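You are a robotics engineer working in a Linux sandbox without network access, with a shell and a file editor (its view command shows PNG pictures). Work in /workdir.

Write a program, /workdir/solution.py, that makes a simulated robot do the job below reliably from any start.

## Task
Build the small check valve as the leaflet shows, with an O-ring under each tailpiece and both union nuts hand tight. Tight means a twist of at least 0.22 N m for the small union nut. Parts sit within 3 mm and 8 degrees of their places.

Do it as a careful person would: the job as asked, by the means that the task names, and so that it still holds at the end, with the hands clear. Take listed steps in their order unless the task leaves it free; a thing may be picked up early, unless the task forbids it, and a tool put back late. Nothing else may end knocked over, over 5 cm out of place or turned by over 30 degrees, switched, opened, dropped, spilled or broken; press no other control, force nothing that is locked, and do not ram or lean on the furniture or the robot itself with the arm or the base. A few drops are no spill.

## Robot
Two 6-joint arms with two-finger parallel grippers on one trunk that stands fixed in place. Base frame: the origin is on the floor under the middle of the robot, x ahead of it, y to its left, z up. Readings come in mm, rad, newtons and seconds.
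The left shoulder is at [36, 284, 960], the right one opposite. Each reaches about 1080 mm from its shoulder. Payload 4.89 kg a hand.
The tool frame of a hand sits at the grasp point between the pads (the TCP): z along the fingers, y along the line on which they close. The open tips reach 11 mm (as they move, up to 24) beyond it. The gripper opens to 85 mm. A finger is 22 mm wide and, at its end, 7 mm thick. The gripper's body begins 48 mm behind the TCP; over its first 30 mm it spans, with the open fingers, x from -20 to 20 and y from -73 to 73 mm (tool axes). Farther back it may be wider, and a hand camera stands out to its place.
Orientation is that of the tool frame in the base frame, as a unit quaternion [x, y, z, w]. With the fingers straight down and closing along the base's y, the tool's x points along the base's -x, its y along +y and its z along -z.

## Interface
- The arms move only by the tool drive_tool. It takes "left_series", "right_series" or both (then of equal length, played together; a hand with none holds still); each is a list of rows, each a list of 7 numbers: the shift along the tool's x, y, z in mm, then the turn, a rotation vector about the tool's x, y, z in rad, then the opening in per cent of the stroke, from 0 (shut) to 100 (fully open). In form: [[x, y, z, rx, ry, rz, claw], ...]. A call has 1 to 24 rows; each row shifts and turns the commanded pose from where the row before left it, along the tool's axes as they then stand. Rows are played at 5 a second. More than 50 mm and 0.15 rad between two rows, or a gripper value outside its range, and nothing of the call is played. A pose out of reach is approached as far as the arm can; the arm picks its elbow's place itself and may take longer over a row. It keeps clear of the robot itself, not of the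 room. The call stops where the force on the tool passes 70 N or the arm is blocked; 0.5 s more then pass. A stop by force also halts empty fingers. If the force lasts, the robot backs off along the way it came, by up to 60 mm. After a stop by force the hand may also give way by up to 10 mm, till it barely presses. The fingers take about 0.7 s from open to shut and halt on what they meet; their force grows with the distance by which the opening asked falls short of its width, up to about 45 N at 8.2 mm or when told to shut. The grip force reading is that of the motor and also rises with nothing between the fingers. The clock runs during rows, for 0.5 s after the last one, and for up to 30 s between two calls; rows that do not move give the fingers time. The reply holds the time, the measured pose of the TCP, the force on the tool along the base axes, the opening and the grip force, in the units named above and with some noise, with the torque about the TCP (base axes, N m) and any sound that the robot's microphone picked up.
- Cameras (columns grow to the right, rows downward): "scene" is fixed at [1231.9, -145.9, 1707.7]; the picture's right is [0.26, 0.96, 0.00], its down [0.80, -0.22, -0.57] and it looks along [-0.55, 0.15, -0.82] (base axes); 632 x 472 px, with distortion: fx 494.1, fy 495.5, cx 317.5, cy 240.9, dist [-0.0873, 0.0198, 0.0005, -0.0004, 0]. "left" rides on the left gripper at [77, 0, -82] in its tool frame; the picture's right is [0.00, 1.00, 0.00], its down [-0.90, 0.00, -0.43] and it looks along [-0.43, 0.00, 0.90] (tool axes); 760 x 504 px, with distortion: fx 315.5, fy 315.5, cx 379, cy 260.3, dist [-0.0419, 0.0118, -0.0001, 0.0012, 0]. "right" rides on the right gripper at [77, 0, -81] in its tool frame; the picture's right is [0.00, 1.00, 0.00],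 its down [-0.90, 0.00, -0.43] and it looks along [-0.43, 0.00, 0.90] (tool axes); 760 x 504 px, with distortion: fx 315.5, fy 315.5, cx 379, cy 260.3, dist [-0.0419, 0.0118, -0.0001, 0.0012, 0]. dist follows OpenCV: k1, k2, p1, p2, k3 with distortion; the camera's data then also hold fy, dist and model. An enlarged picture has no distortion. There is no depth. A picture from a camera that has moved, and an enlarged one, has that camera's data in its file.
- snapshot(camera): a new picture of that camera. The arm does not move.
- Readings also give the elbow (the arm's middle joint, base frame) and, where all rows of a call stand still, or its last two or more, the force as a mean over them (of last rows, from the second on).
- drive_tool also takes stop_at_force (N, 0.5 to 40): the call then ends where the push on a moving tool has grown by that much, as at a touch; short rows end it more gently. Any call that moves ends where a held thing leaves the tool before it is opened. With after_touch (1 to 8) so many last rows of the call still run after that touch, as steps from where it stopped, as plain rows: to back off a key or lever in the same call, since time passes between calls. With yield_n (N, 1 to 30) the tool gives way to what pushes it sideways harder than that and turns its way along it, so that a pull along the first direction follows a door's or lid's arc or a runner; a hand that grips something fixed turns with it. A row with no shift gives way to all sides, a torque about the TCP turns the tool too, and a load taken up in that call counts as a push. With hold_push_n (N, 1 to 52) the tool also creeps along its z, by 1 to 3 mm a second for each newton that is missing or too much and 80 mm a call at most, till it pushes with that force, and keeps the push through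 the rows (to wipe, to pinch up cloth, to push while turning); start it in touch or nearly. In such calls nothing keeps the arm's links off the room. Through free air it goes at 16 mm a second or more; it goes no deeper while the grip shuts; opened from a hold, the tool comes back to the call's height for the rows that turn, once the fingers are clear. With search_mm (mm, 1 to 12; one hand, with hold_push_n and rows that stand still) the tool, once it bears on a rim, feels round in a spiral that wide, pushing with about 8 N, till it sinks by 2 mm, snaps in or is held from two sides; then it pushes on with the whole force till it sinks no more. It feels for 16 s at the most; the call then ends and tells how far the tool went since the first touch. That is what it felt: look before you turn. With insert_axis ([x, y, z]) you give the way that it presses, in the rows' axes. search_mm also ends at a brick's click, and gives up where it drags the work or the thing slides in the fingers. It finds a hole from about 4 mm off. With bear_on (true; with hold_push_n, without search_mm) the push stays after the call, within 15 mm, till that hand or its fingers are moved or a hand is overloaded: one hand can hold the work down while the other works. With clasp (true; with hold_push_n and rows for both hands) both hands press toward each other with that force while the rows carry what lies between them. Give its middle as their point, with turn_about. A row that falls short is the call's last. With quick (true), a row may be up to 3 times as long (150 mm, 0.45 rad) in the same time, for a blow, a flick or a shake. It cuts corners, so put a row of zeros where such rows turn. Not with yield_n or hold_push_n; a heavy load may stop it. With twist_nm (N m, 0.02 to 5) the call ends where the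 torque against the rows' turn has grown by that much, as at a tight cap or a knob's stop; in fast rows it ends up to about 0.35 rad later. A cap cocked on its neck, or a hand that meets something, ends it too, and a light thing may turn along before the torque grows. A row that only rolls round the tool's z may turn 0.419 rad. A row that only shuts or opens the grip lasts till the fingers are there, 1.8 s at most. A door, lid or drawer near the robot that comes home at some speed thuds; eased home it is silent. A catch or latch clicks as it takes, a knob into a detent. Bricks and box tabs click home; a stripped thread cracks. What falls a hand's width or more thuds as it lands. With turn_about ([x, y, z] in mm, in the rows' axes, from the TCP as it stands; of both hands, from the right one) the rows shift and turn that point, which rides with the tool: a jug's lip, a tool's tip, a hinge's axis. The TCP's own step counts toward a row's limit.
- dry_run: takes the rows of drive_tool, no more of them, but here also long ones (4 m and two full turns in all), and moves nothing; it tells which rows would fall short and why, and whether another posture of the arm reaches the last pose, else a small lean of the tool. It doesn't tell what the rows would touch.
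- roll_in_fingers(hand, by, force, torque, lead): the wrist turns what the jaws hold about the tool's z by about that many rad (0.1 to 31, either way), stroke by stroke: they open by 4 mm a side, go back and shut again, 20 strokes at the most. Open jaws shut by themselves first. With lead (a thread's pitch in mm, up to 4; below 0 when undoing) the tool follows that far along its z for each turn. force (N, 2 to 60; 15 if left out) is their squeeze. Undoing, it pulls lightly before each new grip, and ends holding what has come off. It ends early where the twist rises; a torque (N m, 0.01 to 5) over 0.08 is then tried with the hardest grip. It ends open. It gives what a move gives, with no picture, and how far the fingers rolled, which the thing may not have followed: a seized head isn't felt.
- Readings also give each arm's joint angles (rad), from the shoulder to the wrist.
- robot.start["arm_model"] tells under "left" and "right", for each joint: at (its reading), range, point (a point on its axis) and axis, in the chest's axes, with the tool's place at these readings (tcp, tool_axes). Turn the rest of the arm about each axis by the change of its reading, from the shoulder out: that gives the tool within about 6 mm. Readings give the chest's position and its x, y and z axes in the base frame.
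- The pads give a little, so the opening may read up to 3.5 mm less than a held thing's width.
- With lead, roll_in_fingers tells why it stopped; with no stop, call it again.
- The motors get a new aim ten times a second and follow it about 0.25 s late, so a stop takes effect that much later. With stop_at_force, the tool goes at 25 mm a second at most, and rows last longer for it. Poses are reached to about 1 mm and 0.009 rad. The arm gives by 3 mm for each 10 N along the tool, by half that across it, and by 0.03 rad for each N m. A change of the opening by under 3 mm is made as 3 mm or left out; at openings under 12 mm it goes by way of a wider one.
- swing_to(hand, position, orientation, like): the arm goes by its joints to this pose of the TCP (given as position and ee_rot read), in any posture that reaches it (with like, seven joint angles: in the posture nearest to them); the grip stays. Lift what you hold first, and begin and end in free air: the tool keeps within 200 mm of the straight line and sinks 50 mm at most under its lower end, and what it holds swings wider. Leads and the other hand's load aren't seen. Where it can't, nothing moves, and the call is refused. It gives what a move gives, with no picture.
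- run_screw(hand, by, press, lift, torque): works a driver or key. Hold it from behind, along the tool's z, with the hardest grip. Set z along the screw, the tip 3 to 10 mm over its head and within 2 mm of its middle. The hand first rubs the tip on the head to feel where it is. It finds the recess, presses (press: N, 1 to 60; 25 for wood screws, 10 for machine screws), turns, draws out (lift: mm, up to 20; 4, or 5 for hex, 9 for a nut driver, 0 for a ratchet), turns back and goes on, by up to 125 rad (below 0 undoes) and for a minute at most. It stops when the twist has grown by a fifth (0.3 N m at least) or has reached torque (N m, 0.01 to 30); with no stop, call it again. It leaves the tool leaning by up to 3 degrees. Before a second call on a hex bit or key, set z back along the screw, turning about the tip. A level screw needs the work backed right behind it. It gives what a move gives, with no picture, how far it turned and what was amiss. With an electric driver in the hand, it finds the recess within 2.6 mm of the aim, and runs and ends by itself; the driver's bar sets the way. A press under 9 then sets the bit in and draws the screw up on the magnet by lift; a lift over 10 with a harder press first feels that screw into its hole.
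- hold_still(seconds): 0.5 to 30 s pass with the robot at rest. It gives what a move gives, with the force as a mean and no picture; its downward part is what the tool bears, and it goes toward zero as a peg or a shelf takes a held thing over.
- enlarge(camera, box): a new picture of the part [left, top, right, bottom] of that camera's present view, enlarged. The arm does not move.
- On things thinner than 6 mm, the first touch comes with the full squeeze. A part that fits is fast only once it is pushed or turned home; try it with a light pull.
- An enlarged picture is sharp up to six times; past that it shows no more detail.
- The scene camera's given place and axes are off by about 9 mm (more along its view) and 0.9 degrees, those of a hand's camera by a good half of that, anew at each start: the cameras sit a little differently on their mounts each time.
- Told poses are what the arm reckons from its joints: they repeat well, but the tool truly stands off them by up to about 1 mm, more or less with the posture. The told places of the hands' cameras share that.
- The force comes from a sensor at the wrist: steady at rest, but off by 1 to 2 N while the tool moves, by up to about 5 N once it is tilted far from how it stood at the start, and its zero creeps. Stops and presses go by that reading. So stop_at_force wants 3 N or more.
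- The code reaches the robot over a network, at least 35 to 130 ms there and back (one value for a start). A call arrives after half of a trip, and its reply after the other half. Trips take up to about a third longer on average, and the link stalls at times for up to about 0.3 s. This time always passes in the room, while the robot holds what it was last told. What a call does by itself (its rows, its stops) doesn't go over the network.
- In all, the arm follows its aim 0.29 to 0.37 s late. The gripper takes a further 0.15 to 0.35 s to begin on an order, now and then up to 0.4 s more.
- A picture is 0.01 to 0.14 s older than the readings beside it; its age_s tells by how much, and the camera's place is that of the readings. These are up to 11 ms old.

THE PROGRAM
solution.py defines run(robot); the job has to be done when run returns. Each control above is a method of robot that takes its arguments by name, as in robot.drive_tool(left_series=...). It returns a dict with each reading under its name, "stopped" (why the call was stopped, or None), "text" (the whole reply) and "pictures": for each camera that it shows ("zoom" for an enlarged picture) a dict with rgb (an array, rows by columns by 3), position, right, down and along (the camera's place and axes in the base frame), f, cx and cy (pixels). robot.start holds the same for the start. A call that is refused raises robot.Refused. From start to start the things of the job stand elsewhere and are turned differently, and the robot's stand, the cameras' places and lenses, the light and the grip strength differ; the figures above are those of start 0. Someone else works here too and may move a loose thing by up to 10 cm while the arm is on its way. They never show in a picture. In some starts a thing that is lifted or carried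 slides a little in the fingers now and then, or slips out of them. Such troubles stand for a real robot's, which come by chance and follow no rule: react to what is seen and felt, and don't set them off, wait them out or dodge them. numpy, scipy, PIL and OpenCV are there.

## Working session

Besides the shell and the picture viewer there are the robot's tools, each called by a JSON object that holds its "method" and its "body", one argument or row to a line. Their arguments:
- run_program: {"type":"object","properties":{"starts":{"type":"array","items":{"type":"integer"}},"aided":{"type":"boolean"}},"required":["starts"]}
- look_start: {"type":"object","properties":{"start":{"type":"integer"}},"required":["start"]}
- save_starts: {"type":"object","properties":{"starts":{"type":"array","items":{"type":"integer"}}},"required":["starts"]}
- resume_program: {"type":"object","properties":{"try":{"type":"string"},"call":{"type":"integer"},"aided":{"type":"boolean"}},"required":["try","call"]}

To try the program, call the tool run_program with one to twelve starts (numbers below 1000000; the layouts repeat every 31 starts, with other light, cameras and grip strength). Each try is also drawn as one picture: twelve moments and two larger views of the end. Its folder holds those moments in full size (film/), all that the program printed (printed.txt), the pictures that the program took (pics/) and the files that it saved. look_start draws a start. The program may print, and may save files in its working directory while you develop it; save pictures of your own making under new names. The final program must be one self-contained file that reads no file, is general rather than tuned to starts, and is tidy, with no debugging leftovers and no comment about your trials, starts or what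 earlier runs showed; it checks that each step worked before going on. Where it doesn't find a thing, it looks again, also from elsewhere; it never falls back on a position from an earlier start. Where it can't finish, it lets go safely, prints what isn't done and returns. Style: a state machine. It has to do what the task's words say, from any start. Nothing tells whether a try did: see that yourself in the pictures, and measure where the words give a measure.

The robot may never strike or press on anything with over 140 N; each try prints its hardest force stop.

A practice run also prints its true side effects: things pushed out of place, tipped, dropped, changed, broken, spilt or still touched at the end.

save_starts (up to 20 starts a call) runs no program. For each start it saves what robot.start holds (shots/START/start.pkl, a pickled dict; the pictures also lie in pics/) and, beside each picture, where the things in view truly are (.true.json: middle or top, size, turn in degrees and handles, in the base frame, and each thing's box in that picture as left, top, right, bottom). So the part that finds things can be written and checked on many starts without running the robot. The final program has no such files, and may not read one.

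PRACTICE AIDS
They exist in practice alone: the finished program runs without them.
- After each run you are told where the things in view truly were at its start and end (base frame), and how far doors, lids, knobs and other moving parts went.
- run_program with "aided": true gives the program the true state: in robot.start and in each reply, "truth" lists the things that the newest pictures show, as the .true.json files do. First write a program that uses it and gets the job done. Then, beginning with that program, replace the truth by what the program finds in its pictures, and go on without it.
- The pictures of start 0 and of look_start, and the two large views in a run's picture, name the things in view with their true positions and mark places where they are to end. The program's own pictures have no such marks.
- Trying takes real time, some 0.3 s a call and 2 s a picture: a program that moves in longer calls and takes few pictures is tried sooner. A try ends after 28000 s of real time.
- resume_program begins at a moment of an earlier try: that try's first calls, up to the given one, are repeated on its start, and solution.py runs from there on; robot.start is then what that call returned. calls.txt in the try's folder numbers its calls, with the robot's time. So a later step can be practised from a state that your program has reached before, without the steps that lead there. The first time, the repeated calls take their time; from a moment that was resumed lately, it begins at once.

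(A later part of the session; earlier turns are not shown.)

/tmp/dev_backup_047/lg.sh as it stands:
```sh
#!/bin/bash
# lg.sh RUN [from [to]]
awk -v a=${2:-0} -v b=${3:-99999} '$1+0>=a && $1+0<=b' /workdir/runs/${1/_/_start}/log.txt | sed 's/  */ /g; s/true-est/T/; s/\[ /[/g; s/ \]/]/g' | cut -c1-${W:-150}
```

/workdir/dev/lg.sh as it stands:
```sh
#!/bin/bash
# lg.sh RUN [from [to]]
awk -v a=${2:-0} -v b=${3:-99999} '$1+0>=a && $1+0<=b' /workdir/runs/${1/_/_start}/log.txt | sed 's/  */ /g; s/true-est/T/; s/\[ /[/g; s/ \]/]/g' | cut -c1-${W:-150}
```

```bash
cd /workdir; cat dev/p6_parts.py dev/p5_survey.py
```

```text
# ---------------------------------------------------------------- the parts of the job

@dataclass(frozen=True, eq=False)
class Kind:
    """A sort of part: how it looks, how it is held and how it goes onto the valve."""
    name: str
    shape: Shape
    merit: float            # of a true sighting in the survey
    share: float            # the least share of its edges that a close look must find
    hold: float             # height on the part at which the pads take it
    depth: float            # how far the fingertips reach past that point
    width: float            # the opening at which the pads meet it
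    wide: float             # the opening before and after
    shut: float = 0.0       # the opening asked for to hold it
    wall: float = 0.0       # how far off its axis it is held
    seat: float = 0.0       # height of its foot over the valve's mouth when it is in place
    entry: tuple = ()       # lowest and highest such height at which it may be let go
    press: tuple = ()       # the opening with which it is pressed home, and the forces to try
    face: tuple = ()        # (radius, height) of a circle on it that shows its colour when it is in place
    ends: tuple = ()        # (radius, height) of the circles on its foot and on its head, the bore first

    @property
    def flat(self):
        return self.shape.height < 6

    def fills(self, opening):
        """Whether fingers that have shut to this opening can be holding the part."""
        return (self.shut or self.width - 2) - 2 < opening < 2 * self.shape.radius + 6


BODY_OUTLINE = [(10.5, 0), (19.8, 0), (19.8, 3), (21, 4.5), (21, 12.5), (19.8, 14), (19.8, 17.5, 0.9), (18.3, 17.5, 0.3),
                (18.3, 22, 0.3), (24, 22, 2), (24, 82, 2), (18.3, 82, 0.3), (18.3, 86.5, 0.3), (19.8, 86.5, 0.9),
                (19.8, 90), (21, 91.5), (21, 99.5), (19.8, 101), (19.8, 104), (15.6, 104), (15.6, 21, 0.3),
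                (14.4, 21, 0.3), (14.4, 22), (10.5, 22)]
INLET, OUTLET = ([bore, (16.05, 0), (19.83, 0), (20.27, -0.6)] for bore in ((15.67, -0.65), (10.5, 0)))
INLET_UP = Kind("body", Shape("purple", BODY_OUTLINE, tint=purpleness, clear=True),
                merit=0.45, share=0.2, hold=70, depth=12, width=48.6, wide=64, ends=(OUTLET, INLET))
OUTLET_UP = replace(INLET_UP, ends=(INLET, OUTLET),
                    shape=Shape("purple", [(r, 104 - z, *fillet) for r, z, *fillet in BODY_OUTLINE[::-1]], tint=purpleness,
                                clear=True))
CAGE = Kind("cage", Shape("grey", band(10.45, 13.92, 0, 5.5), band(6.95, 13.92, 24, 27), band(12.05, 13.92, 45, 50)),
            merit=0.58, share=0.4, hold=44, depth=6, width=28, wide=42, seat=-82, entry=(-35, -20),
            face=(13, 50), ends=([(10.45, 0), (13.92, 0)], [(12.05, 0), (13.92, 0)]))
BALL = Kind("ball", Shape("orange", [(0, 0), (11.5, 0, 11.5), (11.5, 23, 11.5), (0, 23)], tint=redness, sphere=True),
            merit=0.72, share=0.5, hold=11.5, depth=3.5, width=23, wide=38, seat=-57.3, entry=(-6.5, 8),
            face=(4, 22.3))
SEAL = Kind("seat seal", Shape("black", band(9.46, 13.92, 0, 5.3, 1.3), tint=darkness),
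            merit=0.82, share=0.5, hold=2.65, depth=2.15, width=27.8, wide=38, shut=23.5, seat=-32, entry=(-2, 2),
            face=(11.7, 5.3))
CARRIER = Kind("carrier", Shape("white", [(10.55, 0), (14.3, 0), (15.22, 1.3), (15.22, 26.85), (10.55, 26.85)]),
               merit=0.93, share=0.55, hold=22, depth=6, width=30.5, wide=44, seat=-26.6, entry=(-14, -7),
               face=(13, 26.85), press=(0, (25, 38, 50)))
O_RING = Kind("O-ring", Shape("black", band(16.7, 19.32, 0, 2.62, 1.31), tint=darkness),
              merit=0.74, share=0.5, hold=1.31, depth=2.6, width=5.5, wide=12, wall=16, seat=-1.5, entry=(0.5, 5),
              face=(18, 1.5), press=(28, (15, 25, 36)))
TAILPIECE = Kind("tailpiece", Shape("white", [(10.5, 0), (20, 0), (20, 4.7), (17, 4.7), (17, 27), (13.9, 27), (13.5, 7),
                                              (10.5, 7)]),
                 merit=0.77, share=0.55, hold=17, depth=7, width=34.6, wide=52, seat=0, entry=(-3, 3),
                 face=(18.6, 4.7))
NUT = Kind("union nut", Shape("white", [(22, 0), (25, 0), (25, 24, 2.4), (17.95, 24), (17.95, 19.2), (22, 19.2)]),
           merit=0.8, share=0.55, hold=13, depth=8, width=51.8, wide=64, seat=-3.7, entry=(-7, -1.5),
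           face=(21, 24))
INSIDE, CAPS = [CAGE, BALL, SEAL, CARRIER], [TAILPIECE, NUT]
LEAFLET = INSIDE + 2 * [O_RING, *CAPS]
RING_RADIUS, THREAD_LEAD, NUT_HOME, TIGHT = 18.0, 3.0, -13.7, 0.22


@dataclass(eq=False)
class Thing:
    """A part, or the valve with what is fitted to it. While it is held, its pose is in the tool's frame."""
    kind: Kind
    pose: Pose = None
    fitted: list = field(default_factory=list)

    @property
    def shape(self):
        return self.kind.shape

    @property
    def figure(self):
        """The kind as which it shows in pictures."""
        return self.kind

    @property
    def hull(self):
        return np.concatenate([self.shape.hull] + [part.points for part in self.fitted])

    @property
    def points(self):
        return self.pose.at(self.hull)

    @property
    def middle(self):
        return self.pose.at(self.shape.middle)

    @property
    def sag(self):
        """How far below the TCP it would hang if it swung round in the fingers."""
        return norm(self.points[:, ::2]).max()

    @property
    def tilt(self):
        return angle_between(self.pose.z, UP)


@functools.cache
def assembly(body, caps):
    """The body with these caps on it, each given as (kind, height of its foot, 1 or -1 for the way it points)."""
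    outlines = [[(r, height + way * z, *fillet) for r, z, *fillet in kind.shape.outlines[0][::way]]
                for kind, height, way in caps]
    return replace(body, shape=Shape("white or purple", *body.shape.outlines, *outlines), merit=1.0, share=0.36)


class Valve(Thing):
    """The body with its parts. Its z points to the end that is being worked on, the mouth."""

    @property
    def figure(self):
        caps = [(part.kind, round(part.pose.p[2], 1), round(part.pose.z[2])) for part in self.fitted if part.kind in CAPS]
        return assembly(self.kind, tuple(caps)) if caps else self.kind

    @property
    def mouth(self):
        return self.pose.shifted(self.pose.z * self.shape.height)

    def seat(self, height):
        """The pose, in the valve's frame, of a part whose foot is that far over the mouth."""
        return on_axis((self.shape.height + height) * UP, UP)

    def cap(self):
        """The tailpiece or nut that is uppermost on the mouth, if there is one."""
        return next((part for part in reversed(self.fitted) if part.kind in CAPS and part.pose.z[2] > 0), None)

    def change_ends(self):
        flip = self.shape.flip
        self.kind, self.pose = OUTLET_UP if self.kind is INLET_UP else INLET_UP, self.pose * flip
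        for part in self.fitted:
            part.pose = flip * part.pose


class Missing(Setback):
    """A part is not where it was thought to be."""

    def __init__(self, thing):
        super().__init__(f"no {thing.kind.name} is at {thing.middle.round()}")
        self.kind, self.place = thing.kind, thing.middle


def grasps(kind):
    """Tool poses in the part's frame that take hold of it, each with its lean from the part's axis and its drawback."""
    leans = np.outer((1, -1), (8, 15, 25, 35, 45, 52, 60, 75, 90, 120, 135)).ravel()
    holds = [(1, 0), (0.55, 0), (0.55, 0.2), (1, 0.2), (1, -0.2)]
    for lean, (depth, shift) in itertools.product(np.r_[0, [] if kind.flat else leans] * DEG, holds):
        if shift and (abs(lean) < 40 * DEG or kind is BALL):
            continue
        height = (kind.hold - kind.shape.middle[2]) * np.cos(lean) + shift * kind.shape.height * abs(np.sin(lean))
        for turn in np.arange(24) * 15 * DEG:
            R = rot(UP * turn) @ rot(Y * lean) @ tool_down(0 * UP, 0).R
            point = kind.shape.middle + height * UP + R[:, 2] * (depth * kind.depth - fingertip(kind.width))
            yield abs(lean), 14 * (1 - depth) + 60 * abs(shift), Pose(point, R)


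# ---------------------------------------------------------------- the survey: finding everything in wide pictures

def refine_board(board, views):
    """Draws the outline of the mat, and then the far edges of the board too, onto those of the pictures."""
    def rectangle(half, height):
        corners = np.c_[half * ((1, 1), (-1, 1), (-1, -1), (1, -1), (1, 1)), np.full(5, height)]
        sides = list(itertools.pairwise(corners))
        return (np.concatenate([np.linspace(a, b, 32)[1:-1] for a, b in sides]),
                np.repeat([unit(b - a) for a, b in sides], 30, 0))

    def moved(x):
        return Pose(board.p + x[:3], rot(UP * x[3] / 200) @ board.R)

    mat, plywood = (*rectangle(MAT_HALF, MAT_THICKNESS), darkness), (*rectangle(BOARD_HALF, 0), warmth)
    for reach, outlines in ((16, [mat]), (8, [mat]), (5, [mat, plywood]), (3, [mat, plywood]), (2, [mat, plywood])):
        slopes, misses = [], []
        for view, (points, ways, tint) in itertools.product(views, outlines):
            far = ((points - board.local(view.camera.p)) * np.cross(ways, UP)).sum(1) > 0
            used = view.shows(board.at(points)) & (far | (tint is darkness))
            if used.any():
                pixels = view.project(board.at(points[used]))
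                normals = unit(view.project(board.at((points + ways)[used])) - pixels)[:, ::-1] * (-1, 1)
                misses.append(view.nearest_edges(pixels, normals, reach, tint)[0])
                shifts = [view.project(moved(x).at(points[used])) - pixels for x in np.eye(4)]
                swell = np.tile([tint is darkness, tint is warmth], (len(pixels), 1))
                slopes.append(np.c_[(np.array(shifts) * normals).sum(2).T, swell])
        slopes, misses = np.concatenate(slopes), np.concatenate(misses)
        board = moved(least_squares(lambda x: slopes @ x - misses, np.zeros(6), loss="cauchy", f_scale=reach / 4).x)
    return board


class Sheet:
    """A picture laid flat on a level grid over the work place. Places are in the board's frame."""
    CELL, LEVEL, TILE = 1.5, 10.0, 40
    LOW, COUNT = vec(-450, -270), (640, 440)

    def __init__(self, view, board):
        points = board.at(self.places(np.dstack(np.meshgrid(*map(np.arange, self.COUNT))), self.LEVEL))
        self.eye = board.local(view.camera.p)
        shown = cv2.erode(view.shows(points[2::4, 2::4]).astype(np.float32), np.ones((3, 3)))
        self.shown = cv2.resize(shown, self.COUNT)
        self.image = view.colours(view.project(points))
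        self._maps = {}

    @classmethod
    def places(cls, cells, heights):
        return np.concatenate([cls.LOW + cls.CELL * cells, np.broadcast_to(heights, cells.shape[:-1])[..., None]], -1)

    def cells(self, points):
        """Where the points show on the sheet, as column + j * row."""
        flat = self.eye + (points - self.eye) * (self.LEVEL - self.eye[2]) / (points[..., 2:] - self.eye[2])
        return (flat[..., :2] - self.LOW) @ (1, 1j) / self.CELL

    def edges(self, tint):
        """Edge directions as complex numbers, as long as the edge is clear; doubled angles without a tint."""
        if tint not in self._maps:
            image = tint(self.image) if tint else self.image
            slopes = (cv2.Sobel(image, -1, 1, 0) + 1j * cv2.Sobel(image, -1, 0, 1)) / 8
            ways = -slopes if tint else (slopes ** 2).sum(2)
            ways *= self.shown / (abs(ways) + (6 if tint else 16))
            real, imaginary = (cv2.GaussianBlur(part.astype(np.float32), (0, 0), 0.6) for part in (ways.real, ways.imag))
            self._maps[tint] = (real + 1j * imaginary).astype(np.complex64)
        return self._maps[tint]

    def raised(self, image, height, back=False):
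        """An image on this sheet as it lies on the grid at another height, or the other way round."""
        origin, step = self.cells(self.places(vec((0, 0), (1, 1)), height))
        scale, origin = (step - origin).real, origin * image.shape[1] / self.COUNT[0]
        flags = cv2.INTER_LINEAR | (0 if back else cv2.WARP_INVERSE_MAP)
        return cv2.warpAffine(image, vec((scale, 0, origin.real), (0, scale, origin.imag)), image.shape[1::-1], flags=flags)

    def coloured(self, colour):
        if colour not in self._maps:
            self._maps[colour] = has_colour(self.image, colour) * self.shown
        return self._maps[colour]

    def agreement(self, shape, pose, steps):
        """Whether the part shows, and how well edges and colour agree with it, for a square of shifts by whole cells."""
        def gather(image, spots):
            columns, rows = (np.clip(np.round(each).astype(int) - steps // 2, 0, count - steps)
                             for each, count in zip((spots.real, spots.imag), self.COUNT))
            return sliding_window_view(image, (steps, steps))[rows, columns]

        points, ways, outs = shape.sketch(pose.local(self.eye))
        cells, along, inside = self.cells(pose.at([points, points + 0.1 * ways, points - 1.5 * unit(outs)]))
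        shown = gather(self.shown, cells[::5]).mean(0)
        if not shown.any():
            return np.zeros((3, steps, steps))
        normals = 1j * (along - cells) / abs(along - cells)
        normals = normals * np.sign((normals.conj() * (cells - inside)).real) if shape.tint else normals ** 2
        edges = np.einsum("i,ijk", normals.conj().astype(np.complex64), gather(self.edges(shape.tint), cells)).real
        colour = gather(self.coloured(shape.colour), inside[::3]).mean(0)
        if shape.clear:
            outside = cells + 3 * normals
            colour = np.maximum(colour - gather(self.coloured(shape.colour), outside[::3]).mean(0), 0)
        return shown, edges / len(points), colour


def relief(groups):
    """Points of the edges on which both hands' sheets agree, and agree better than elsewhere on their sight lines."""
    sheets, heights, volume = sum(groups, []), np.arange(-12, 135, 3.0), []
    layers = {sheet: np.dstack([sheet.edges(darkness).real, sheet.edges(darkness).imag, sheet.shown]) for sheet in sheets}
    for height in heights:
        left, right = (sum(sheet.raised(layers[sheet], height) for sheet in group) for group in groups)
        pairs = left * right
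        agreement = (pairs[..., 0] + pairs[..., 1]) / np.maximum(pairs[..., 2], 3)
        volume.append(cv2.GaussianBlur(agreement, (0, 0), 2)[::2, ::2] - height / 3000)
    votes = np.zeros_like(volume)
    for sheet in sheets:
        best = np.max([sheet.raised(layer, height, back=True) for layer, height in zip(volume, heights)], 0)
        votes += [layer > 0.93 * sheet.raised(best, height) for layer, height in zip(volume, heights)]
    levels, rows, columns = np.nonzero((votes >= len(sheets) - 1) & (np.array(volume) > 0.08))
    return Sheet.places(2 * np.c_[columns, rows], heights[levels])


def leaning(angle, count):
    return [np.cos(angle) * UP + np.sin(angle) * heading(2 * np.pi * k / count) for k in range(count)]


class Survey:
    """Wide pictures of the work place from both hands, and the search for parts in them."""

    def __init__(self, bench, groups):
        boards = [refine_board(bench.board, group) for group in groups]
        between = boards[0].toward(boards[1], 0.5)
        self.bench, bench.board = bench, between.shifted(UP * (bench.board.p[2] - between.p[2]))
        sheets = [[Sheet(view, board) for view in group] for group, board in zip(groups, boards)]
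        self.sheets, self.relief = sum(sheets, []), relief(sheets)
        self.relief = self.relief[(abs(self.relief[:, :2] - (30, 50)) < (420, 250)).all(1)]
        self.rise = bench.board.p[2] + self.relief[:, 2] - bench.floor(bench.board.at(self.relief), 4)

    def clutter(self):
        """Points of what stands up from the floor. Stray ones are left out, the more strictly on the board's side."""
        points = self.relief[self.rise > 8]
        neighbours = KDTree(points).query_ball_point(points, 20, return_length=True)
        return self.bench.board.at(points[neighbours >= np.where(points[:, 1] > BOARD_HALF[1] + 5, 10, 60)])

    def merit(self, shape, pose, steps):
        """Moves the pose (board's frame) by up to half that many cells to where it suits best. Gives (merit, pose)."""
        shown, edges, colour = np.sum([sheet.agreement(shape, pose, steps) for sheet in self.sheets], 0)
        merits = (edges / np.maximum(shown, 2.5) + 0.15) * np.sqrt(colour / np.maximum(shown, 2.5))
        row, column = np.unravel_index(merits.argmax(), merits.shape)
        return merits.max(), pose.shifted(Sheet.CELL * vec(column - steps // 2, row - steps // 2, 0))

    def polish(self, shape, pose):
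        pose = self.merit(shape, pose, 12)[1]
        turns = vec(-5, 0, 5) * DEG if abs(pose.z[2]) < 0.5 else [0]
        return max((self.merit(shape, pose.turned(rot(UP * turn), pose.at(shape.middle)), 6) for turn in turns), key=first)

    def bonus(self, thing, pose):
        """What the purple barrel adds to the merit of a valve with white caps."""
        return 0 if thing.figure is thing.kind else self.merit(thing.shape, pose, 6)[0]

    def tiles(self, shape):
        """Middles of the squares in which this part may lie, by its colour or by edges above the floor."""
        if shape.colour in ("purple", "orange"):
            votes = sum(sheet.raised(sheet.coloured(shape.colour), 15) for sheet in self.sheets)
            spots = Sheet.places(np.argwhere(votes > 1.9)[:, ::-1], 0)
        else:
            spots = self.relief[self.rise > min(shape.height - 8, 5)]
        size = Sheet.TILE * Sheet.CELL
        squares, counts = np.unique(np.concatenate([(spots[:, :2] + shift) // size for shift in (-8, 8)]), axis=0,
                                    return_counts=True)
        middles = np.c_[(squares + 0.5) * size, 0 * counts][counts > 3]
        return middles[(abs(middles[:, :2] - (30, 50)) < (430, 260)).all(1)]

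    def candidates(self, thing, axes, count=6):
        """The best places, well apart, for the part resting with one of these axes: (merit, pose)."""
        shape, board, found, best = thing.figure.shape, self.bench.board, [], []
        for middle in self.tiles(shape):
            inside, near = (self.bench.floor(board.at(middle), margin) >= board.p[2] for margin in (-45, 45))
            floors = {-BOARD_THICKNESS: not inside, 0.5: near, STAND_HEIGHT: near and shape.height < STAND_HEIGHT}
            for axis, floor in itertools.product(axes, filter(floors.get, floors)):
                on_edge = 0.1 < abs(axis[2]) < 0.99
                if not on_edge or (near and floor < 0):
                    pose = on_axis(middle - axis * shape.middle[2], axis)
                    pose = pose.shifted(UP * (floor - pose.at(thing.hull)[:, 2].min()))
                    found.append(self.merit(shape, pose, Sheet.TILE))
        found = [self.polish(shape, pose) for _, pose in sorted(found, key=first)[-40:]]
        found = [(merit + self.bonus(thing, pose), pose) for merit, pose in found]
        for merit, pose in sorted(found, key=first, reverse=True):
            in_sample = (abs(SAMPLE.local(pose.at(shape.middle))) < (26, 26, 96)).all()
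            if not in_sample and all(norm((board * pose).at(shape.middle) - other.at(shape.middle)) > 18 for _, other in best):
                best.append((merit, board * pose))
        return best[:count]
```

```bash
cd /workdir; cat dev/p4_bench.py dev/p3_arm.py
```

```text
# ---------------------------------------------------------------- the bench, and ways through the air above it

BOARD_HALF, MAT_HALF = vec(280, 95), vec(60, 75)
BOARD_THICKNESS, MAT_THICKNESS, STAND_HEIGHT = 10.0, 1.4, 9.0
RING_STANDS, SEAL_STAND, BALL_REST = vec((-235, -40, 0), (-235, 45, 0)), vec(95, -50, 0), vec(-95, -50, 0)
SAMPLE = on_axis((-150, 234, 21), heading(-24 * DEG))       # the ready-built valve that lies by the leaflet
HAND_SPHERES = np.array([(0, -40, -10, 30), (0, 40, -10, 30), (0, -40, -65, 42), (0, 40, -65, 42),
                         (78, 0, -97, 34), (0, 0, -110, 58)], float)
BOX_CORNERS = np.array(list(itertools.product((0, 1), repeat=3)))


def hand_corners(width):
    return hand_boxes(width)[:, BOX_CORNERS, (0, 1, 2)].reshape(-1, 3)


def box_gap(boxes, points):
    """Each point's distance from the nearest box; negative inside."""
    beyond = np.maximum(boxes[:, 0] - points[:, None], points[:, None] - boxes[:, 1])
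    return (norm(np.maximum(beyond, 0)) + np.minimum(beyond.max(-1), 0)).min(1)


def hand_gap(tool, width, spheres):
    """How far the hand stays from these spheres, up to 40 mm."""
    local = tool.local(spheres[:, :3])
    near = (abs(local - (22, 0, -62)) - spheres[:, 3:] < (117, 118, 128)).all(1)
    return (box_gap(hand_boxes(width), local[near]) - spheres[near, 3]).min(initial=40)


def sphere_gap(these, those):
    return (cdist(these[:, :3], those[:, :3]) - these[:, 3:] - those[:, 3]).min(initial=40)


def dots(points):
    return np.c_[points, np.zeros(len(points))]


def hidden(point, eye, others):
    """Whether any of the other points stands between the eye and the point."""
    along = (others - point) @ unit(eye - point)
    return np.any((along > 25) & (norm(others - point) ** 2 - along ** 2 < 15 ** 2))


class Bench:
    """What is known of the work place: the board, the parts on and beside it, and the rest of the clutter."""
    LEAFLET_SIDE = np.array([[(-430, 310, -50), (900, 900, 100)], [(-430, 380, -50), (70, 900, 190)],
                             [(-430, 445, -50), (70, 900, 280)], [(330, 310, -50), (900, 900, 280)]], float)
    STAND = np.array([22 * heading(turn) + STAND_HEIGHT * UP for turn in np.arange(16) * np.pi / 8])
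    CROSS = np.array([(x, y, STAND_HEIGHT + 3 * (abs(y) > 20)) for x in range(-8, 9, 2) for y in range(-24, 25, 2)
                      if min(abs(x), abs(y)) <= 4])
    SAMPLE_HULL = SAMPLE.at([(31 if abs(z) < 78 else 21) * heading(turn) + z * UP
                             for z in range(-95, 96, 10) for turn in np.arange(16) * np.pi / 8])

    def __init__(self, board, arms):
        self.board, self.arms = board, arms
        self.things, self.holds = [], []
        unknown = np.mgrid[-330:400:25, -150:300:25, 115:116].reshape(3, -1).T
        self.clutter = self.board.at(unknown[norm((unknown - RING_STANDS.mean(0))[:, :2]) > 110])

    def floor(self, points, margin=0.0):
        """Height of the mat, the board or the table under the points."""
        across = abs(self.board.local(points)[..., :2]) - margin
        on_mat, on_board = (across < MAT_HALF).all(-1), (across < BOARD_HALF).all(-1)
        return self.board.p[2] + MAT_THICKNESS * on_mat - BOARD_THICKNESS * ~on_board

    def level(self, points, radius):
        """Whether a foot of this radius stands flat on the board or the mat at each of the points."""
        fixtures = np.vstack([RING_STANDS, SEAL_STAND, BALL_REST])
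        free = norm((self.board.local(points)[..., None, :] - fixtures)[..., :2]) > radius + vec(26, 26, 26, 14)
        inner, outer = self.floor(points, -radius), self.floor(points, radius)
        return free.all(-1) & (inner == outer) & (inner >= self.board.p[2])

    def headroom(self, points):
        return (points[:, 2] - self.floor(points, 2)).min()

    def hand_headroom(self, tool, width):
        return self.headroom(tool.at(hand_corners(width)))

    def points(self, without=()):
        stands = self.board.at(np.vstack([RING_STANDS, SEAL_STAND])[:, None] + self.STAND).reshape(-1, 3)
        fixed = [self.clutter, self.board.at(self.SAMPLE_HULL)]
        fixed += [] if any(thing.kind.flat for thing in without) else [stands, self.board.at(BALL_REST + 0.4 * self.STAND)]
        return np.concatenate(fixed + [thing.points for thing in self.things if thing not in without])

    def ledges(self):
        """Points of the raised faces on which an O-ring can lie: its cross-shaped stand and the valve's mouth."""
        face = [r * heading(turn) for r in (11, 15, 19) for turn in np.arange(32) * np.pi / 16]
        mouths = [thing.mouth.at(face) for thing in self.things if isinstance(thing, Valve)]
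        return np.concatenate([*self.board.at(RING_STANDS[:, None] + self.CROSS), *mouths])

    def add(self, thing):
        """Takes note of a part's new place; what the survey saw there was that part."""
        self.things = [thing] + [each for each in self.things if each is not thing]
        gaps = cdist(self.clutter, np.vstack([thing.points, thing.middle])).min(1)
        neighbours = KDTree(self.clutter[gaps > 13]).query_ball_point(self.clutter, 15, return_length=True)
        self.clutter = self.clutter[gaps > np.where(neighbours > 6, 13, 30)]

    def tried(self, tool):
        """How often a hold like this one has been taken; to take it again means that it did not work."""
        return sum(norm(tool.p - each.p) < 12 and np.trace(tool.R.T @ each.R) > 2.5 for each in self.holds)

    def other(self, arm):
        return next(each for each in self.arms if each is not arm)

    def obstacles(self, arm, without=()):
        """All that this arm has to keep clear of, as spheres."""
        other = self.other(arm)
        tool, links = other.spheres(other.q)
        load = tool.at(other.held.points) if other.held else np.zeros((0, 3))
        hand = np.c_[tool.at(HAND_SPHERES[:, :3]), HAND_SPHERES[:, 3]]
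        return np.concatenate([dots(self.points(without)), links, hand, dots(load)])

    def arm_gap(self, arm, q, obstacles):
        """How far the arm's links stay from everything, and its hand from the leaflet's side of the table."""
        tool, links = arm.spheres(q)
        whole = np.r_[links, np.c_[tool.at(HAND_SPHERES[:, :3]), HAND_SPHERES[:, 3]]]
        return min(sphere_gap(links, obstacles), self.headroom(links[:, :3] - links[:, 3:] * UP),
                   (box_gap(self.LEAFLET_SIDE, self.board.local(whole[:, :3])) - whole[:, 3]).min())

    def room(self, arm, q, obstacles):
        """How far the arm, its hand and its load stay from everything at these joint angles, up to 40 mm."""
        tool = arm.chain.forward(q)[0]
        gaps = [hand_gap(tool, arm.spread, obstacles), self.hand_headroom(tool, arm.spread), self.arm_gap(arm, q, obstacles)]
        if arm.held:
            load = tool.at(arm.held.points[::3])
            near = norm(obstacles[:, :3] - load.mean(0)) - obstacles[:, 3] < 130
            gaps += [self.headroom(load), sphere_gap(dots(load), obstacles[near])]
        return min(gaps)

    def access(self, arm, tool, width, back, obstacles):
        """How much room the hand has at this pose and on its way there from that far back; none if out of reach."""
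        q = arm.chain.reach(tool)
        ends = tool.shifted(-back * tool.z), tool.shifted(40 * UP)
        if q is None or abs(q[5]) > 2.8 or any(arm.chain.solve(end, q) is None for end in ends):
            return 0.0
        on_the_way = (hand_gap(tool.shifted(-share * back * tool.z), width, obstacles) for share in (0, 0.5, 1))
        return min(self.arm_gap(arm, q, obstacles) - 1, *on_the_way)

    def clearing_lift(self, arm, q):
        """The turn of the shoulder that lifts hand and load above the tallest part, wherever that may stand."""
        tool = arm.chain.forward(q)[0]
        lowest = tool.p[2] - max(fingertip(arm.spread), arm.held.sag if arm.held else 0)
        tallest = max((thing.points[:, 2].max() for thing in self.things), default=0)
        return max(0, tallest + 10 - lowest) / norm((tool.p - arm.chain.base)[:2])

    def travel(self, arm, pose, q=None):
        """Swings the arm to the pose, lifting it from the shoulder as far as the way needs."""
        start, goal = arm.q, arm.chain.reach(pose) if q is None else q
        if goal is None:
            raise Setback(f"the {arm.side} arm cannot reach {pose.p.round()}")
        obstacles = self.obstacles(arm)
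        wanted = min(20, self.room(arm, start, obstacles) - 2, self.room(arm, goal, obstacles) - 2)
        far = norm((pose.p - arm.pose.p)[:2]) > 90
        best, least_lifts = (-np.inf, None), far * vec(*(self.clearing_lift(arm, end) for end in (start, goal)))
        for lifts in least_lifts + sorted(itertools.product((0, 0.05, 0.1, 0.2, 0.35), repeat=2), key=sum):
            route = [start] + [end - (0, lift, 0, 0, 0, 0) for end, lift in zip((start, goal), lifts) if lift] + [goal]
            least = wanted
            for step in joint_steps(route, 0.04):
                least = min(least, self.room(arm, step, obstacles))
                if least <= best[0]:
                    break
            best = max(best, (least, route), key=first)
            if best[0] >= wanted:
                break
        if best[0] < min(wanted, 3):
            raise Setback(f"the {arm.side} arm has no free way to {pose.p.round()}")
        arm.swing(best[1])

    def visit(self, arm, pose, obstacles):
        """Comes to rest at the pose if it is in reach and has room. Tells whether it has."""
        q = arm.chain.reach(pose)
        if q is None or self.room(arm, q, obstacles) <= 14:
            return False
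        self.travel(arm, pose, q)
        arm.rest(1)
        return True

    def viewpoint(self, arm, point, azimuths, slant, distance, bias=0.0, target=None):
        """Moves the camera to a free place that sees the point, as near as may be to the first wish.

        Gives the azimuth taken.
        """
        obstacles = self.obstacles(arm)
        choices = itertools.product(enumerate(azimuths), (0, -12, 12, 25, 37), (1, 1.3))
        for (_, azimuth), more, farther in sorted(choices, key=lambda c: c[0][0] + abs(c[1]) / 2 + 20 * c[2]):
            pose = arm.aiming(point, azimuth, slant + more * DEG, distance * farther, bias)
            if not (target and hidden(point, (pose * arm.mount).p, self.points([target]))) and self.visit(arm, pose, obstacles):
                return azimuth
        raise NoView(f"the {arm.side} camera has no place from which to see {point.round()}")

    def park(self, arm):
        """Takes the arm up and out to its own side."""
        if not arm.parked:
            self.travel(arm, arm.chain.forward(arm.home)[0], arm.home)

    def make_way_for(self, arm):
        self.park(self.other(arm))


def round_about(azimuth, step=20 * DEG, count=9):
    """Azimuths in the order of their distance from the given one."""
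    return [azimuth + step * k for k in sorted(range(1 - count, count + 1), key=abs)]


def find_board(views):
    """The plywood board's top face, known by its colour round the dark mat. The robot stands at its -x or -y side."""
    grid = np.dstack(np.meshgrid(np.arange(0, 1400, 5.0), np.arange(-700, 700, 5.0)))
    around = np.dstack(np.meshgrid(*2 * [np.arange(-68, 69)])) * 5.0
    stencils, found = {}, []
    for yaw in np.arange(-112, 68, 3) * DEG:
        local = abs(around @ rot(UP * yaw)[:2, :2])
        board, mat, border = ((local < half).all(-1) for half in (BOARD_HALF, MAT_HALF, BOARD_HALF + 30))
        stencils[yaw] = ((2.0 * (board & ~mat) - border) / border.sum()).astype(np.float32)
    for height in range(730, 820, 10):
        points = np.dstack([grid, np.full(grid.shape[:2], height)])
        wood = np.zeros(grid.shape[:2], np.float32)
        for view in views:
            red, green, blue = np.moveaxis(view.colours(view.project(points)), -1, 0)
            warm = np.clip(((np.minimum(red, 1.3 * green) - blue) / (red + blue + 20) - 0.15) * 12, -1, 1)
            wood += warm * view.shows(points) / len(views)
        for yaw, stencil in stencils.items():
            _, merit, _, (column, row) = cv2.minMaxLoc(cv2.matchTemplate(wood, stencil, cv2.TM_CCORR))
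            found.append((merit, Pose(points[row + 68, column + 68], rot(UP * yaw))))
    return max(found, key=first)


# ---------------------------------------------------------------- one arm

class Setback(Exception):
    """A step did not work out; the job goes on with a fresh look."""


class NoView(Setback):
    """The camera has no place from which to see something."""


class Arm:
    """Motion, grip and camera of one hand. Both arms share one dict of readings."""
    REACH = 845             # from its base, with the tool pointing down

    def __init__(self, robot, side, readings, model):
        self.robot, self.side, self.readings = robot, side, readings
        self.chain = Chain(model, Pose(vec(*readings["chest position"]), np.array(readings["chest axes"]).T))
        self.outward = np.sign(self.chain.base[1])
        self.home = vec(0.45 * self.outward * self.chain.axes[0, 2], -0.05, 1.4, 1.6, np.pi / 2, 0)
        self.mount = CAMERA_MOUNT
        self.lens = readings["pictures"][side]
        self.white = np.percentile(self.lens["rgb"].reshape(-1, 3), 85, axis=0)
        self.opening = min(self.width, STROKE)
        self.aim = self.pose
        self.held = None
        self.heard = ""

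    def _read(self, name):
        return np.array(self.readings[f"{self.side}_{name}"], float)

    @property
    def pose(self):
        return Pose(self._read("position"), Rotation.from_quat(self._read("ee_rot")).as_matrix())

    @property
    def q(self):
        return self._read("joint angles")[Chain.JOINTS]

    @property
    def parked(self):
        return abs(self.q - self.home).max() < 0.1

    @property
    def yaw(self):
        return bearing(-self.pose.R[:, 0])

    @property
    def width(self):
        return float(self._read("width"))

    @property
    def spread(self):
        return max(self.opening, self.width)

    @property
    def force(self):
        return self._read("force")

    @property
    def moment(self):
        return self._read("moment")

    def play(self, steps, **options):
        """Plays (shift, turn) steps in the tool's axes. Gives why the robot stopped, or None."""
        rows = [[*map(float, step), float(np.clip(100 * self.opening / STROKE, 0, 100))] for step in steps]
        for begin in range(0, len(rows), 24):
            reply = self.robot.drive_tool(**{f"{self.side}_series": rows[begin:begin + 24]}, **options)
            self.readings.update(reply)
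            self.heard += reply.get("heard") or ""
            if reply["stopped"]:
                self.aim = self.pose
                return reply["stopped"]
        return None

    def follow(self, poses, speed=150.0, spin=0.6, **options):
        """Goes through the poses at the given mm/s and rad/s."""
        steps, last = [], self.aim
        for pose in poses:
            count = int(max(norm(pose.p - last.p) / speed, norm(rotvec(last.R.T @ pose.R)) / spin) * 5) + 1
            for a, b in itertools.pairwise(last.toward(pose, k / count) for k in range(count + 1)):
                steps.append(np.r_[a.local(b.p), rotvec(a.R.T @ b.R)])
            last = pose
        self.aim = last
        stopped = self.play(steps, **options)
        self.aim = self.aim.toward(self.pose, 1.0 if norm(self.aim.p - self.pose.p) > 1.5 else 0.25)
        return stopped

    def move(self, *poses, speed=150.0, exact=False):
        """A move through free air; an exact one is corrected till the reading agrees."""
        stopped = self.follow(poses, speed)
        if stopped and "left the tool" in stopped and not self.held:
            stopped = self.follow(poses[-1:], speed)
        for _ in range(4):
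            if stopped or norm(self.pose.p - poses[-1].p) < (0.7 if exact else 4):
                break
            stopped = "it bears on something" if norm(self.force) > 18 else self.follow(poses[-1:], speed)
        if stopped or norm(self.pose.p - poses[-1].p) > 8:
            raise Setback(f"the {self.side} arm was stopped: {stopped}")

    def feel(self, pose, speed, force):
        """Goes toward the pose till it touches something. Tells whether it did."""
        stopped = self.follow([pose], speed, stop_at_force=force)
        self.aim = self.pose
        return bool(stopped)

    def push(self, force, rows):
        self.play(np.zeros((rows, 6)), hold_push_n=force)

    def ease(self, force):
        """Ends a push of this force; the arm's aim then still lies deeper than its tool."""
        self.play([(0, 0, -0.2 * force, 0, 0, 0)] * 2)
        self.aim = self.pose

    def roll(self, angle, step=0.4, lead=0.0, pause=0, **options):
        """Turns the tool about its own axis, going on by lead for each full turn. Gives why it stopped, or None."""
        count, advance = int(abs(angle) / step) + 1, lead * angle / (2 * np.pi)
        self.aim = self.aim * Pose(UP * advance, rot(UP * angle))
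        return self.play([(0, 0, advance / count, 0, 0, angle / count)] * count + [np.zeros(6)] * pause, **options)

    def wrist_room(self, way, limit=2.8):
        """The roll, that way round (1 or -1), that takes the wrist to its limit."""
        tool, _, axes = self.chain.forward(self.q)
        return way * limit - np.sign(axes[5] @ tool.z) * self.q[5]

    def swing(self, route):
        """Goes through these sets of joint angles."""
        self.move(*(self.chain.forward(q)[0] for q in joint_steps(route, 0.1)[1:]), speed=100 if self.held else 240)

    def rest(self, rows=2):
        self.play(np.zeros((rows, 6)))

    def grip(self, opening):
        self.opening = float(np.clip(opening, 0, STROKE))
        self.rest(1)

    def look(self, point=None, radius=None):
        """A picture of all that the camera sees, or an enlarged one of the surroundings of a point."""
        if point is None:
            picture = self.robot.snapshot(camera=self.side)["pictures"][self.side]
        else:
            whole = View(self.lens, self.pose, self.mount, self.width, self.white)
            half = vec(whole.extent[0] / whole.extent[1], 1) * np.clip(1.1 * radius * whole.scale(point), 42, 245)
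            low = np.clip(whole.project(point) - half, 0, whole.extent - 2 * half)
            picture = self.robot.enlarge(camera=self.side, box=[*map(float, low), *map(float, low + 2 * half)])
            picture = picture["pictures"]["zoom"]
        axes = Rotation.from_matrix(np.column_stack([picture[k] for k in ("right", "down", "along")])).as_matrix()
        return View(picture, Pose(self.pose.p, axes @ CAMERA_AXES.T), self.mount, self.width, self.white)

    def aiming(self, point, azimuth, slant, distance, bias=0.0):
        """The tool's pose for a look at the point, slanting down toward azimuth; bias moves it up in the picture."""
        sight, axis = (heading(azimuth) * np.sin(angle) - UP * np.cos(angle) for angle in (slant, slant + bias))
        return Pose(point - distance * sight, axes_from(axis, heading(azimuth + np.pi / 2))) * self.mount.inverse()

    def placing(self, foot, yaw, pitch=0.0):
        """The tool's pose that brings the held part's foot there, upright or pitched about the fingers' line."""
        part = self.held.pose
        return Pose(foot, rot(UP * yaw) @ rot(Y * pitch)) * Pose(part.p, axes_from(part.z, np.cross(Y, part.z))).inverse()

    def facing(self, point):
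        return bearing(point - self.chain.base)

    def distance(self, point):
        return norm((point - self.chain.base)[:2])

    def reaches(self, point):
        """Whether the arm can work straight down on this point."""
        return self.distance(point) < self.REACH

    def spheres(self, q):
        """The tool's pose, and spheres (x, y, z, radius) round the arm from the elbow to the flange."""
        tool, points, _ = self.chain.forward(q)
        centres = np.r_[np.linspace(points[2], points[3], 7), [points[4], tool.at((0, 0, -242)), points[5]]]
        return tool, np.c_[centres, [66, 50, 50, 50, 50, 50, 62, 62, 62, 48]]


def joint_steps(route, step):
    legs = [np.linspace(a, b, int(abs(b - a).max() / step) + 2)[1:] for a, b in itertools.pairwise(route)]
    return np.concatenate([route[:1], *legs])


def tool_down(point, yaw):
    """The tool pointing down; at yaw 0 the camera is on the robot's side and the fingers close along y."""
    return Pose(np.asarray(point, float), axes_from(-UP, -heading(yaw)))
```

```bash
cd /workdir; W=190 dev/lg.sh 048_79 | tail -n 120 | cut -c1-170 | grep -v '^[0-9. ]*look' | head -n 110
```

```text
541 927s shed O_RING 120 1.00 d(tool) [-0. -0.2 0.2] [-0.1 0.9] w 12.0 T [-0.6 0.9 -0.6] t0
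544 938s shed O_RING 121 1.00 d(tool) [0.5 -0.5 -2.6] [-0.1 0.9] w 12.0 T [-0.6 0.9 -0.6] t0
544 938s shed O_RING 121 1.00 d(tool) [-0.1 -0.2 0.2] [-0.1 0.9] w 12.0 T [-0.6 0.9 -0.6] t0
547 949s shed O_RING 122 0.93 d(tool) [1.2 1.4 1.8] [0.2 1.1] w 12.0 T [-0.3 0.2 -0.2] t0
547 949s shed O_RING 122 0.93 d(tool) [0.6 1.8 4.6] [0.1 1.1] w 12.0 T [-0.3 0.2 -0.2] t0
549 952s == CHECK O-ring
555 960s circles 10.5 [123, 124] 0.94 [665.7 -42.3 903.] d [-0.1 -0.]
555 960s measure O_RING [123, 124] 0.99 [664. -40.9 903.3] d [-1.7 1.3 1.8] [-1.1 0.9] T [0. -0.1 -0.6] t0
555 960s measure O_RING [123, 124] 0.99 [664. -40.9 903.3] d [-1.7 1.3 6.8] [-1.1 0.9] T [0. -0.1 -0.6] t0
555 960s measure O_RING [123, 124] 0.99 [664. -40.9 903.3] d [-1.7 1.3 11.8] [-1.1 0.9] T [0. -0.1 -0.6] t0
555 960s measure O_RING [123, 124] 0.99 [664. -41. 903.3] d [-2.8 1.3 0.] [-0.9 0.6] T [0. -0.1 -0.6] t0
555 960s measure O_RING [123, 124] 0.99 [664. -41. 903.3] d [-2.5 0.6 0.] [-0.9 0.6] T [0. -0.1 -0.7] t0
555 960s measure O_RING [123, 124] 0.98 [664. -41. 903.3] d [-1.7 0.3 -0.] [-0.9 0.8] T [0. -0.1 -0.6] t0
555 960s measure O_RING [123, 124] 0.99 [664. -40.9 903.3] d [-1. 0.6 -0.] [-1. 0.8] T [0. -0.1 -0.6] t0
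555 960s measure O_RING [123, 124] 1.00 [664. -40.9 903.3] d [-0.7 1.3 -0.] [-1. 0.8] T [0. -0.1 -0.6] t0
555 960s measure O_RING [123, 124] 1.00 [664. -40.9 903.3] d [-1. 2.1 -0.] [-1.1 0.9] T [0. -0.1 -0.6] t0
555 960s measure O_RING [123, 124] 1.00 [664. -40.9 903.3] d [-1.7 2.4 -0.] [-1.1 0.9] T [0. -0.1 -0.6] t0
555 960s measure O_RING [123, 124] 0.99 [664. -40.9 903.3] d [-2.5 2. -0.] [-0.9 0.7] T [0. -0.1 -0.6] t0
555 960s == CENTRE O-ring
556 962s ring grip [0.8 -2.1 -1.] t 0 tip [-16. -2.9 -62.3] F -1.1 bt 180
559 971s ring moved [0.4 2.2 -1.] t 0 tip [0.2 -5.3 2.2] F 0.1 bt 180
560 973s ring moved [0. 0. 103.] t 180 tip [0.2 -10. 0.6] F -0.3 bt 180
561 975s ring moved [0. 0. 103.] t 180 tip [-0.1 -4.6 -27.9] F -0.6 bt 180
561 975s == CHECK O-ring
567 984s circles 10.5 [125, 126] 0.95 [665.7 -42.3 903.] d [0. -0.]
567 984s measure O_RING [125, 126] 0.53 [665.3 -43.4 898.9] d [-0.5 -0.8 -2.6] [-2.2 11.] T [0.8 1.1 -100.2] t180
567 984s measure O_RING [125, 126] 0.59 [665. -42.1 903.8] d [-0.8 0.3 7.3] [-4.3 1.7] T [1.1 0. -105.1] t180
567 984s measure O_RING [125, 126] 0.57 [665. -42. 903.8] d [-0.8 0.3 12.3] [-3.9 2.7] T [1.1 -0. -105.2] t180
567 984s measure O_RING [125, 126] 0.50 [664.3 -42.2 899.4] d [-2.2 0. -4.] [10.4 -2.1] T [1.5 0.3 -100.7] t180
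567 984s measure O_RING [125, 126] 0.53 [667. -42.8 902.7] d [0.9 -1.3 -0.7] [14.4 -1.7] T [-1.3 0.9 -104.] t180
567 984s measure O_RING [125, 126] 0.53 [666.7 -41.8 902.3] d [1.2 -0.2 -1.1] [8.7 12.6] T [-0.9 -0.5 -103.5] t180
567 984s measure O_RING [125, 126] 0.45 [660.6 -41.6 899.8] d [-4.9 0. -3.6] [-21.6 1.9] T [5.9 -0.5 -101.] t180
567 984s measure O_RING [125, 126] 0.46 [660.5 -41.5 899.7] d [-4.7 0.9 -3.8] [-21.5 2.2] T [6. -0.6 -100.9] t180
567 984s measure O_RING [125, 126] 0.42 [663.2 -44.6 891.6] d [-2. -1.5 -11.7] [-8.3 2.7] T [3. 2.5 -92.9] t180
567 984s measure O_RING [125, 126] 0.58 [665. -42. 903.8] d [-0.8 1.4 0.5] [-3.8 2.5] T [1.1 -0. -105.1] t180
567 984s measure O_RING [125, 126] 0.58 [665.1 -42. 903.9] d [-1.4 1.1 0.5] [-1.3 2.9] T [1. -0.1 -105.2] t180
567 984s PRINT check: the O-ring is not in its place
567 984s SETBACK
567 984s == RECOVER O-ring
570 993s == SURVEY O-ring
592 1034s survey piece [519 40 784] t0 | body [666 -42 850] t0 | n nut [893 -261 772] t0 | -ring [715 -80 772] t0
592 1034s == STAND O-ring
592 1034s == CHECK O-ring
598 1058s circles 10.5 [133, 134] 0.88 [665.8 -42. 903.] d [-0.6 -0.]
598 1058s measure O_RING [133, 134] 0.45 [662.5 -44.1 893.5] d [-3.4 -2.3 -8.1] [-3.8 -7.2] T [3.6 2.3 -94.8] t180
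598 1058s measure O_RING [133, 134] 0.46 [662.7 -44.5 889.2] d [-3.3 -2.4 -7.3] [-7.4 5.6] T [3.5 2.4 -90.5] t180
598 1058s measure O_RING [133, 134] 0.48 [666.9 -44.2 897.] d [1.2 -2.4 5.5] [4.7 -9.7] T [-1. 2.4 -98.3] t180
598 1058s measure O_RING [133, 134] 0.42 [663.9 -45.6 890.8] d [-3. -3.9 -12.6] [-7.8 -11.3] T [2.2 3.9 -92.1] t180
598 1058s measure O_RING [133, 134] 0.44 [665.6 -42.7 885.1] d [-0.8 -1.2 -18.3] [5.8 12.1] T [0.3 0.4 -86.3] t180
598 1058s measure O_RING [133, 134] 0.46 [662.3 -43.3 893.4] d [-3.3 -2.4 -9.9] [5.7 -0.9] T [3.6 1.4 -94.7] t180
598 1058s measure O_RING [133, 134] 0.40 [660.7 -42.1 895.9] d [-4.8 -0.9 -7.5] [-21.9 -0.7] T [5.8 0.1 -97.1] t180
598 1058s measure O_RING [133, 134] 0.43 [662.9 -44.6 890.2] d [-2.1 -2.4 -13.2] [-11.6 6.] T [3.4 2.4 -91.4] t180
598 1058s measure O_RING [133, 134] 0.45 [662.5 -44.1 893.4] d [-2.7 -1.6 -9.9] [-5.2 -7.] T [3.7 2.3 -94.7] t180
598 1058s measure O_RING [133, 134] 0.53 [666.5 -43.7 899.] d [0.5 -0.9 -4.4] [-10.1 -6.6] T [-0.2 1.9 -100.3] t180
598 1058s measure O_RING [133, 134] 0.46 [667. -44.6 897.9] d [0.4 -2.2 -5.5] [-3.3 -13.4] T [-0.9 2.9 -99.2] t180
598 1058s == FETCH O-ring
607 1081s measure O_RING [135, 136] 0.96 [714.7 -80.6 771.4] d [-0.3 -0.4 0.8] [2.9 -2.8] T [0.2 0.6 0.3] t176
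607 1081s grasp left cost 37 lean 0 tilt 4 0.1s
610 1086s pick O_RING 137 1.00 d(tool) [0.1 -0.1 -0.3] [0.1 -0.1] w 11.6 T [0.3 0.6 0.] t176
615 1093s feel pick True short [-0.6 0.2 2.7] at [730.6 -77. 795.2] w 11.6
620 1104s !! stopped in row 3 (left hand): the held thing left the tool; the comman 
620 1104s PRINT fetch: the left arm was stopped: stopped in row 3 (left hand): the held thing left the tool; the commanded pose is now the measured one
620 1104s SETBACK
620 1104s == RECOVER O-ring
623 1112s == SURVEY O-ring
645 1150s survey body [666 -42 850] t0 | n nut [892 -261 772] t0 | piece [519 40 784] t0 | -ring [714 -83 772] t0
645 1150s == STAND O-ring
645 1150s == CHECK O-ring
651 1170s circles 10.5 [144, 145] 0.87 [665.8 -41.9 903.] d [-0.2 -0.3]
651 1170s measure O_RING [144, 145] 0.47 [662.6 -44.1 893.6] d [-3.2 -2.4 -7.9] [3.5 -9.4] T [3.4 2.3 -94.9] t180
651 1170s measure O_RING [144, 145] 0.46 [666.3 -45.1 888.9] d [0. -3.2 -7.6] [-21. -2.] T [0.2 3.1 -90.2] t180
651 1170s measure O_RING [144, 145] 0.44 [668. -44.7 888.7] d [2.2 -2.9 -2.7] [-1.4 -2.2] T [-2. 2.8 -90.1] t180
651 1170s measure O_RING [144, 145] 0.42 [663.8 -45.2 889.6] d [-3. -3.5 -13.7] [2.4 -9.7] T [2.2 3.4 -90.9] t180
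651 1170s measure O_RING [144, 145] 0.47 [665.6 -42.5 885.3] d [-0.9 -1.1 -18.1] [4.6 10.8] T [0.3 0.3 -86.6] t180
651 1170s measure O_RING [144, 145] 0.42 [662.3 -43.3 893.] d [-3.4 -2.4 -10.3] [5. -0.7] T [3.6 1.3 -94.3] t180
651 1170s measure O_RING [144, 145] 0.43 [662.3 -43.3 893.2] d [-2.9 -2.2 -10.1] [-4.3 -3.1] T [3.8 1.4 -94.5] t180
651 1170s measure O_RING [144, 145] 0.46 [662.9 -44.6 891.8] d [-2.1 -2.5 -11.6] [-12.9 7.5] T [3.4 2.4 -93.] t180
651 1170s measure O_RING [144, 145] 0.46 [662.1 -44.6 892.6] d [-3.3 -2.2 -10.8] [-13.6 -12.1] T [4.2 2.9 -93.8] t180
651 1170s measure O_RING [144, 145] 0.51 [666.6 -43.8 898.6] d [0.6 -1. -4.8] [-6.1 -6.8] T [-0.5 1.9 -99.9] t180
651 1170s measure O_RING [144, 145] 0.37 [666.4 -45.7 892.6] d [-0.3 -3.5 -10.8] [-8.4 -20.9] T [-0.2 4.2 -93.8] t180
651 1170s == FETCH O-ring
660 1193s measure O_RING [146, 147] 1.00 [713.8 -82.8 771.6] d [0.2 0.2 1.] [2.4 -2.9] T [0.2 0.9 0.1] t176
660 1193s grasp left cost 49 lean 0 tilt 4 0.1s
663 1196s pick O_RING 148 1.00 d(tool) [0.4 -0.2 -0.1] [0.3 0.5] w 12.0 T [0.5 0.5 0.] t176
665 1199s feel pick True short [0. -0.1 2.7] at [730.5 -81.5 795.1] w 12.0
667 1202s !! stopped in row 2 (left hand): the held thing left the tool; the comman 
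669 1204s PRINT fetch: the fingers have not caught the O-ring
669 1204s SETBACK
669 1204s == RECOVER O-ring
672 1212s == SURVEY O-ring
694 1251s survey piece [519 40 784] t0 | n nut [893 -261 772] t0 | -ring [707 -96 772] t0
694 1251s PRINT survey: the valve's body is not in sight
694 1251s SETBACK
694 1251s == RECOVER O-ring
697 1270s == SURVEY O-ring
719 1310s survey piece [519 40 784] t0 | body [665 -41 850] t0 | n nut [892 -260 772] t0 | -ring [708 -96 772] t0
719 1310s == STAND O-ring
719 1310s == CHECK O-ring
725 1330s circles 10.5 [161, 162] 0.89 [665.9 -42.3 903.] d [0.5 -1.3]
725 1330s measure O_RING [161, 162] 0.49 [662.5 -43.9 893.5] d [-3.6 -1.8 -8.] [-6.5 -7.5] T [3.7 2.1 -94.8] t180
725 1330s measure O_RING [161, 162] 0.43 [662.5 -44.6 888.4] d [-3.7 -2.4 -8.1] [-12.4 -4.6] T [3.8 2.7 -89.7] t180
725 1330s measure O_RING [161, 162] 0.60 [665. -42.1 903.3] d [-1. 0.4 11.7] [-3.1 6.5] T [1.1 -0.1 -104.6] t180
725 1330s measure O_RING [161, 162] 0.39 [666. -45.9 888.3] d [-1.2 -3.8 -15.1] [-12.6 -11.6] T [0.3 4.1 -89.6] t180
725 1330s measure O_RING [161, 162] 0.45 [665.5 -42.9 884.5] d [-1. -1.1 -18.9] [2.8 8.9] T [0.4 0.7 -85.8] t180
725 1330s measure O_RING [161, 162] 0.46 [662.2 -43.3 890.8] d [-3.6 -2.1 -12.6] [4.7 -3.5] T [3.7 1.4 -92.1] t180
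725 1330s measure O_RING [161, 162] 0.55 [665.8 -43.5 909.1] d [0.6 -1.8 5.7] [-0.4 4.4] T [0.2 1.4 -110.4] t180
725 1330s measure O_RING [161, 162] 0.43 [662.6 -44.8 888.1] d [-2.5 -2.3 -15.3] [-9.4 5.5] T [3.6 2.7 -89.4] t180
725 1330s measure O_RING [161, 162] 0.42 [662.3 -44.4 890.7] d [-3. -1.5 -12.7] [-6.4 -6.6] T [3.9 2.6 -92.] t180
725 1330s measure O_RING [161, 162] 0.49 [666.6 -43.8 898.] d [0.5 -0.6 -5.3] [-9.8 -8.9] T [-0.4 2. -99.3] t180
725 1330s measure O_RING [161, 162] 0.41 [665.1 -46.2 892.9] d [-1.8 -3.6 -10.6] [-10.8 -21.2] T [1.1 4.7 -94.1] t180
```

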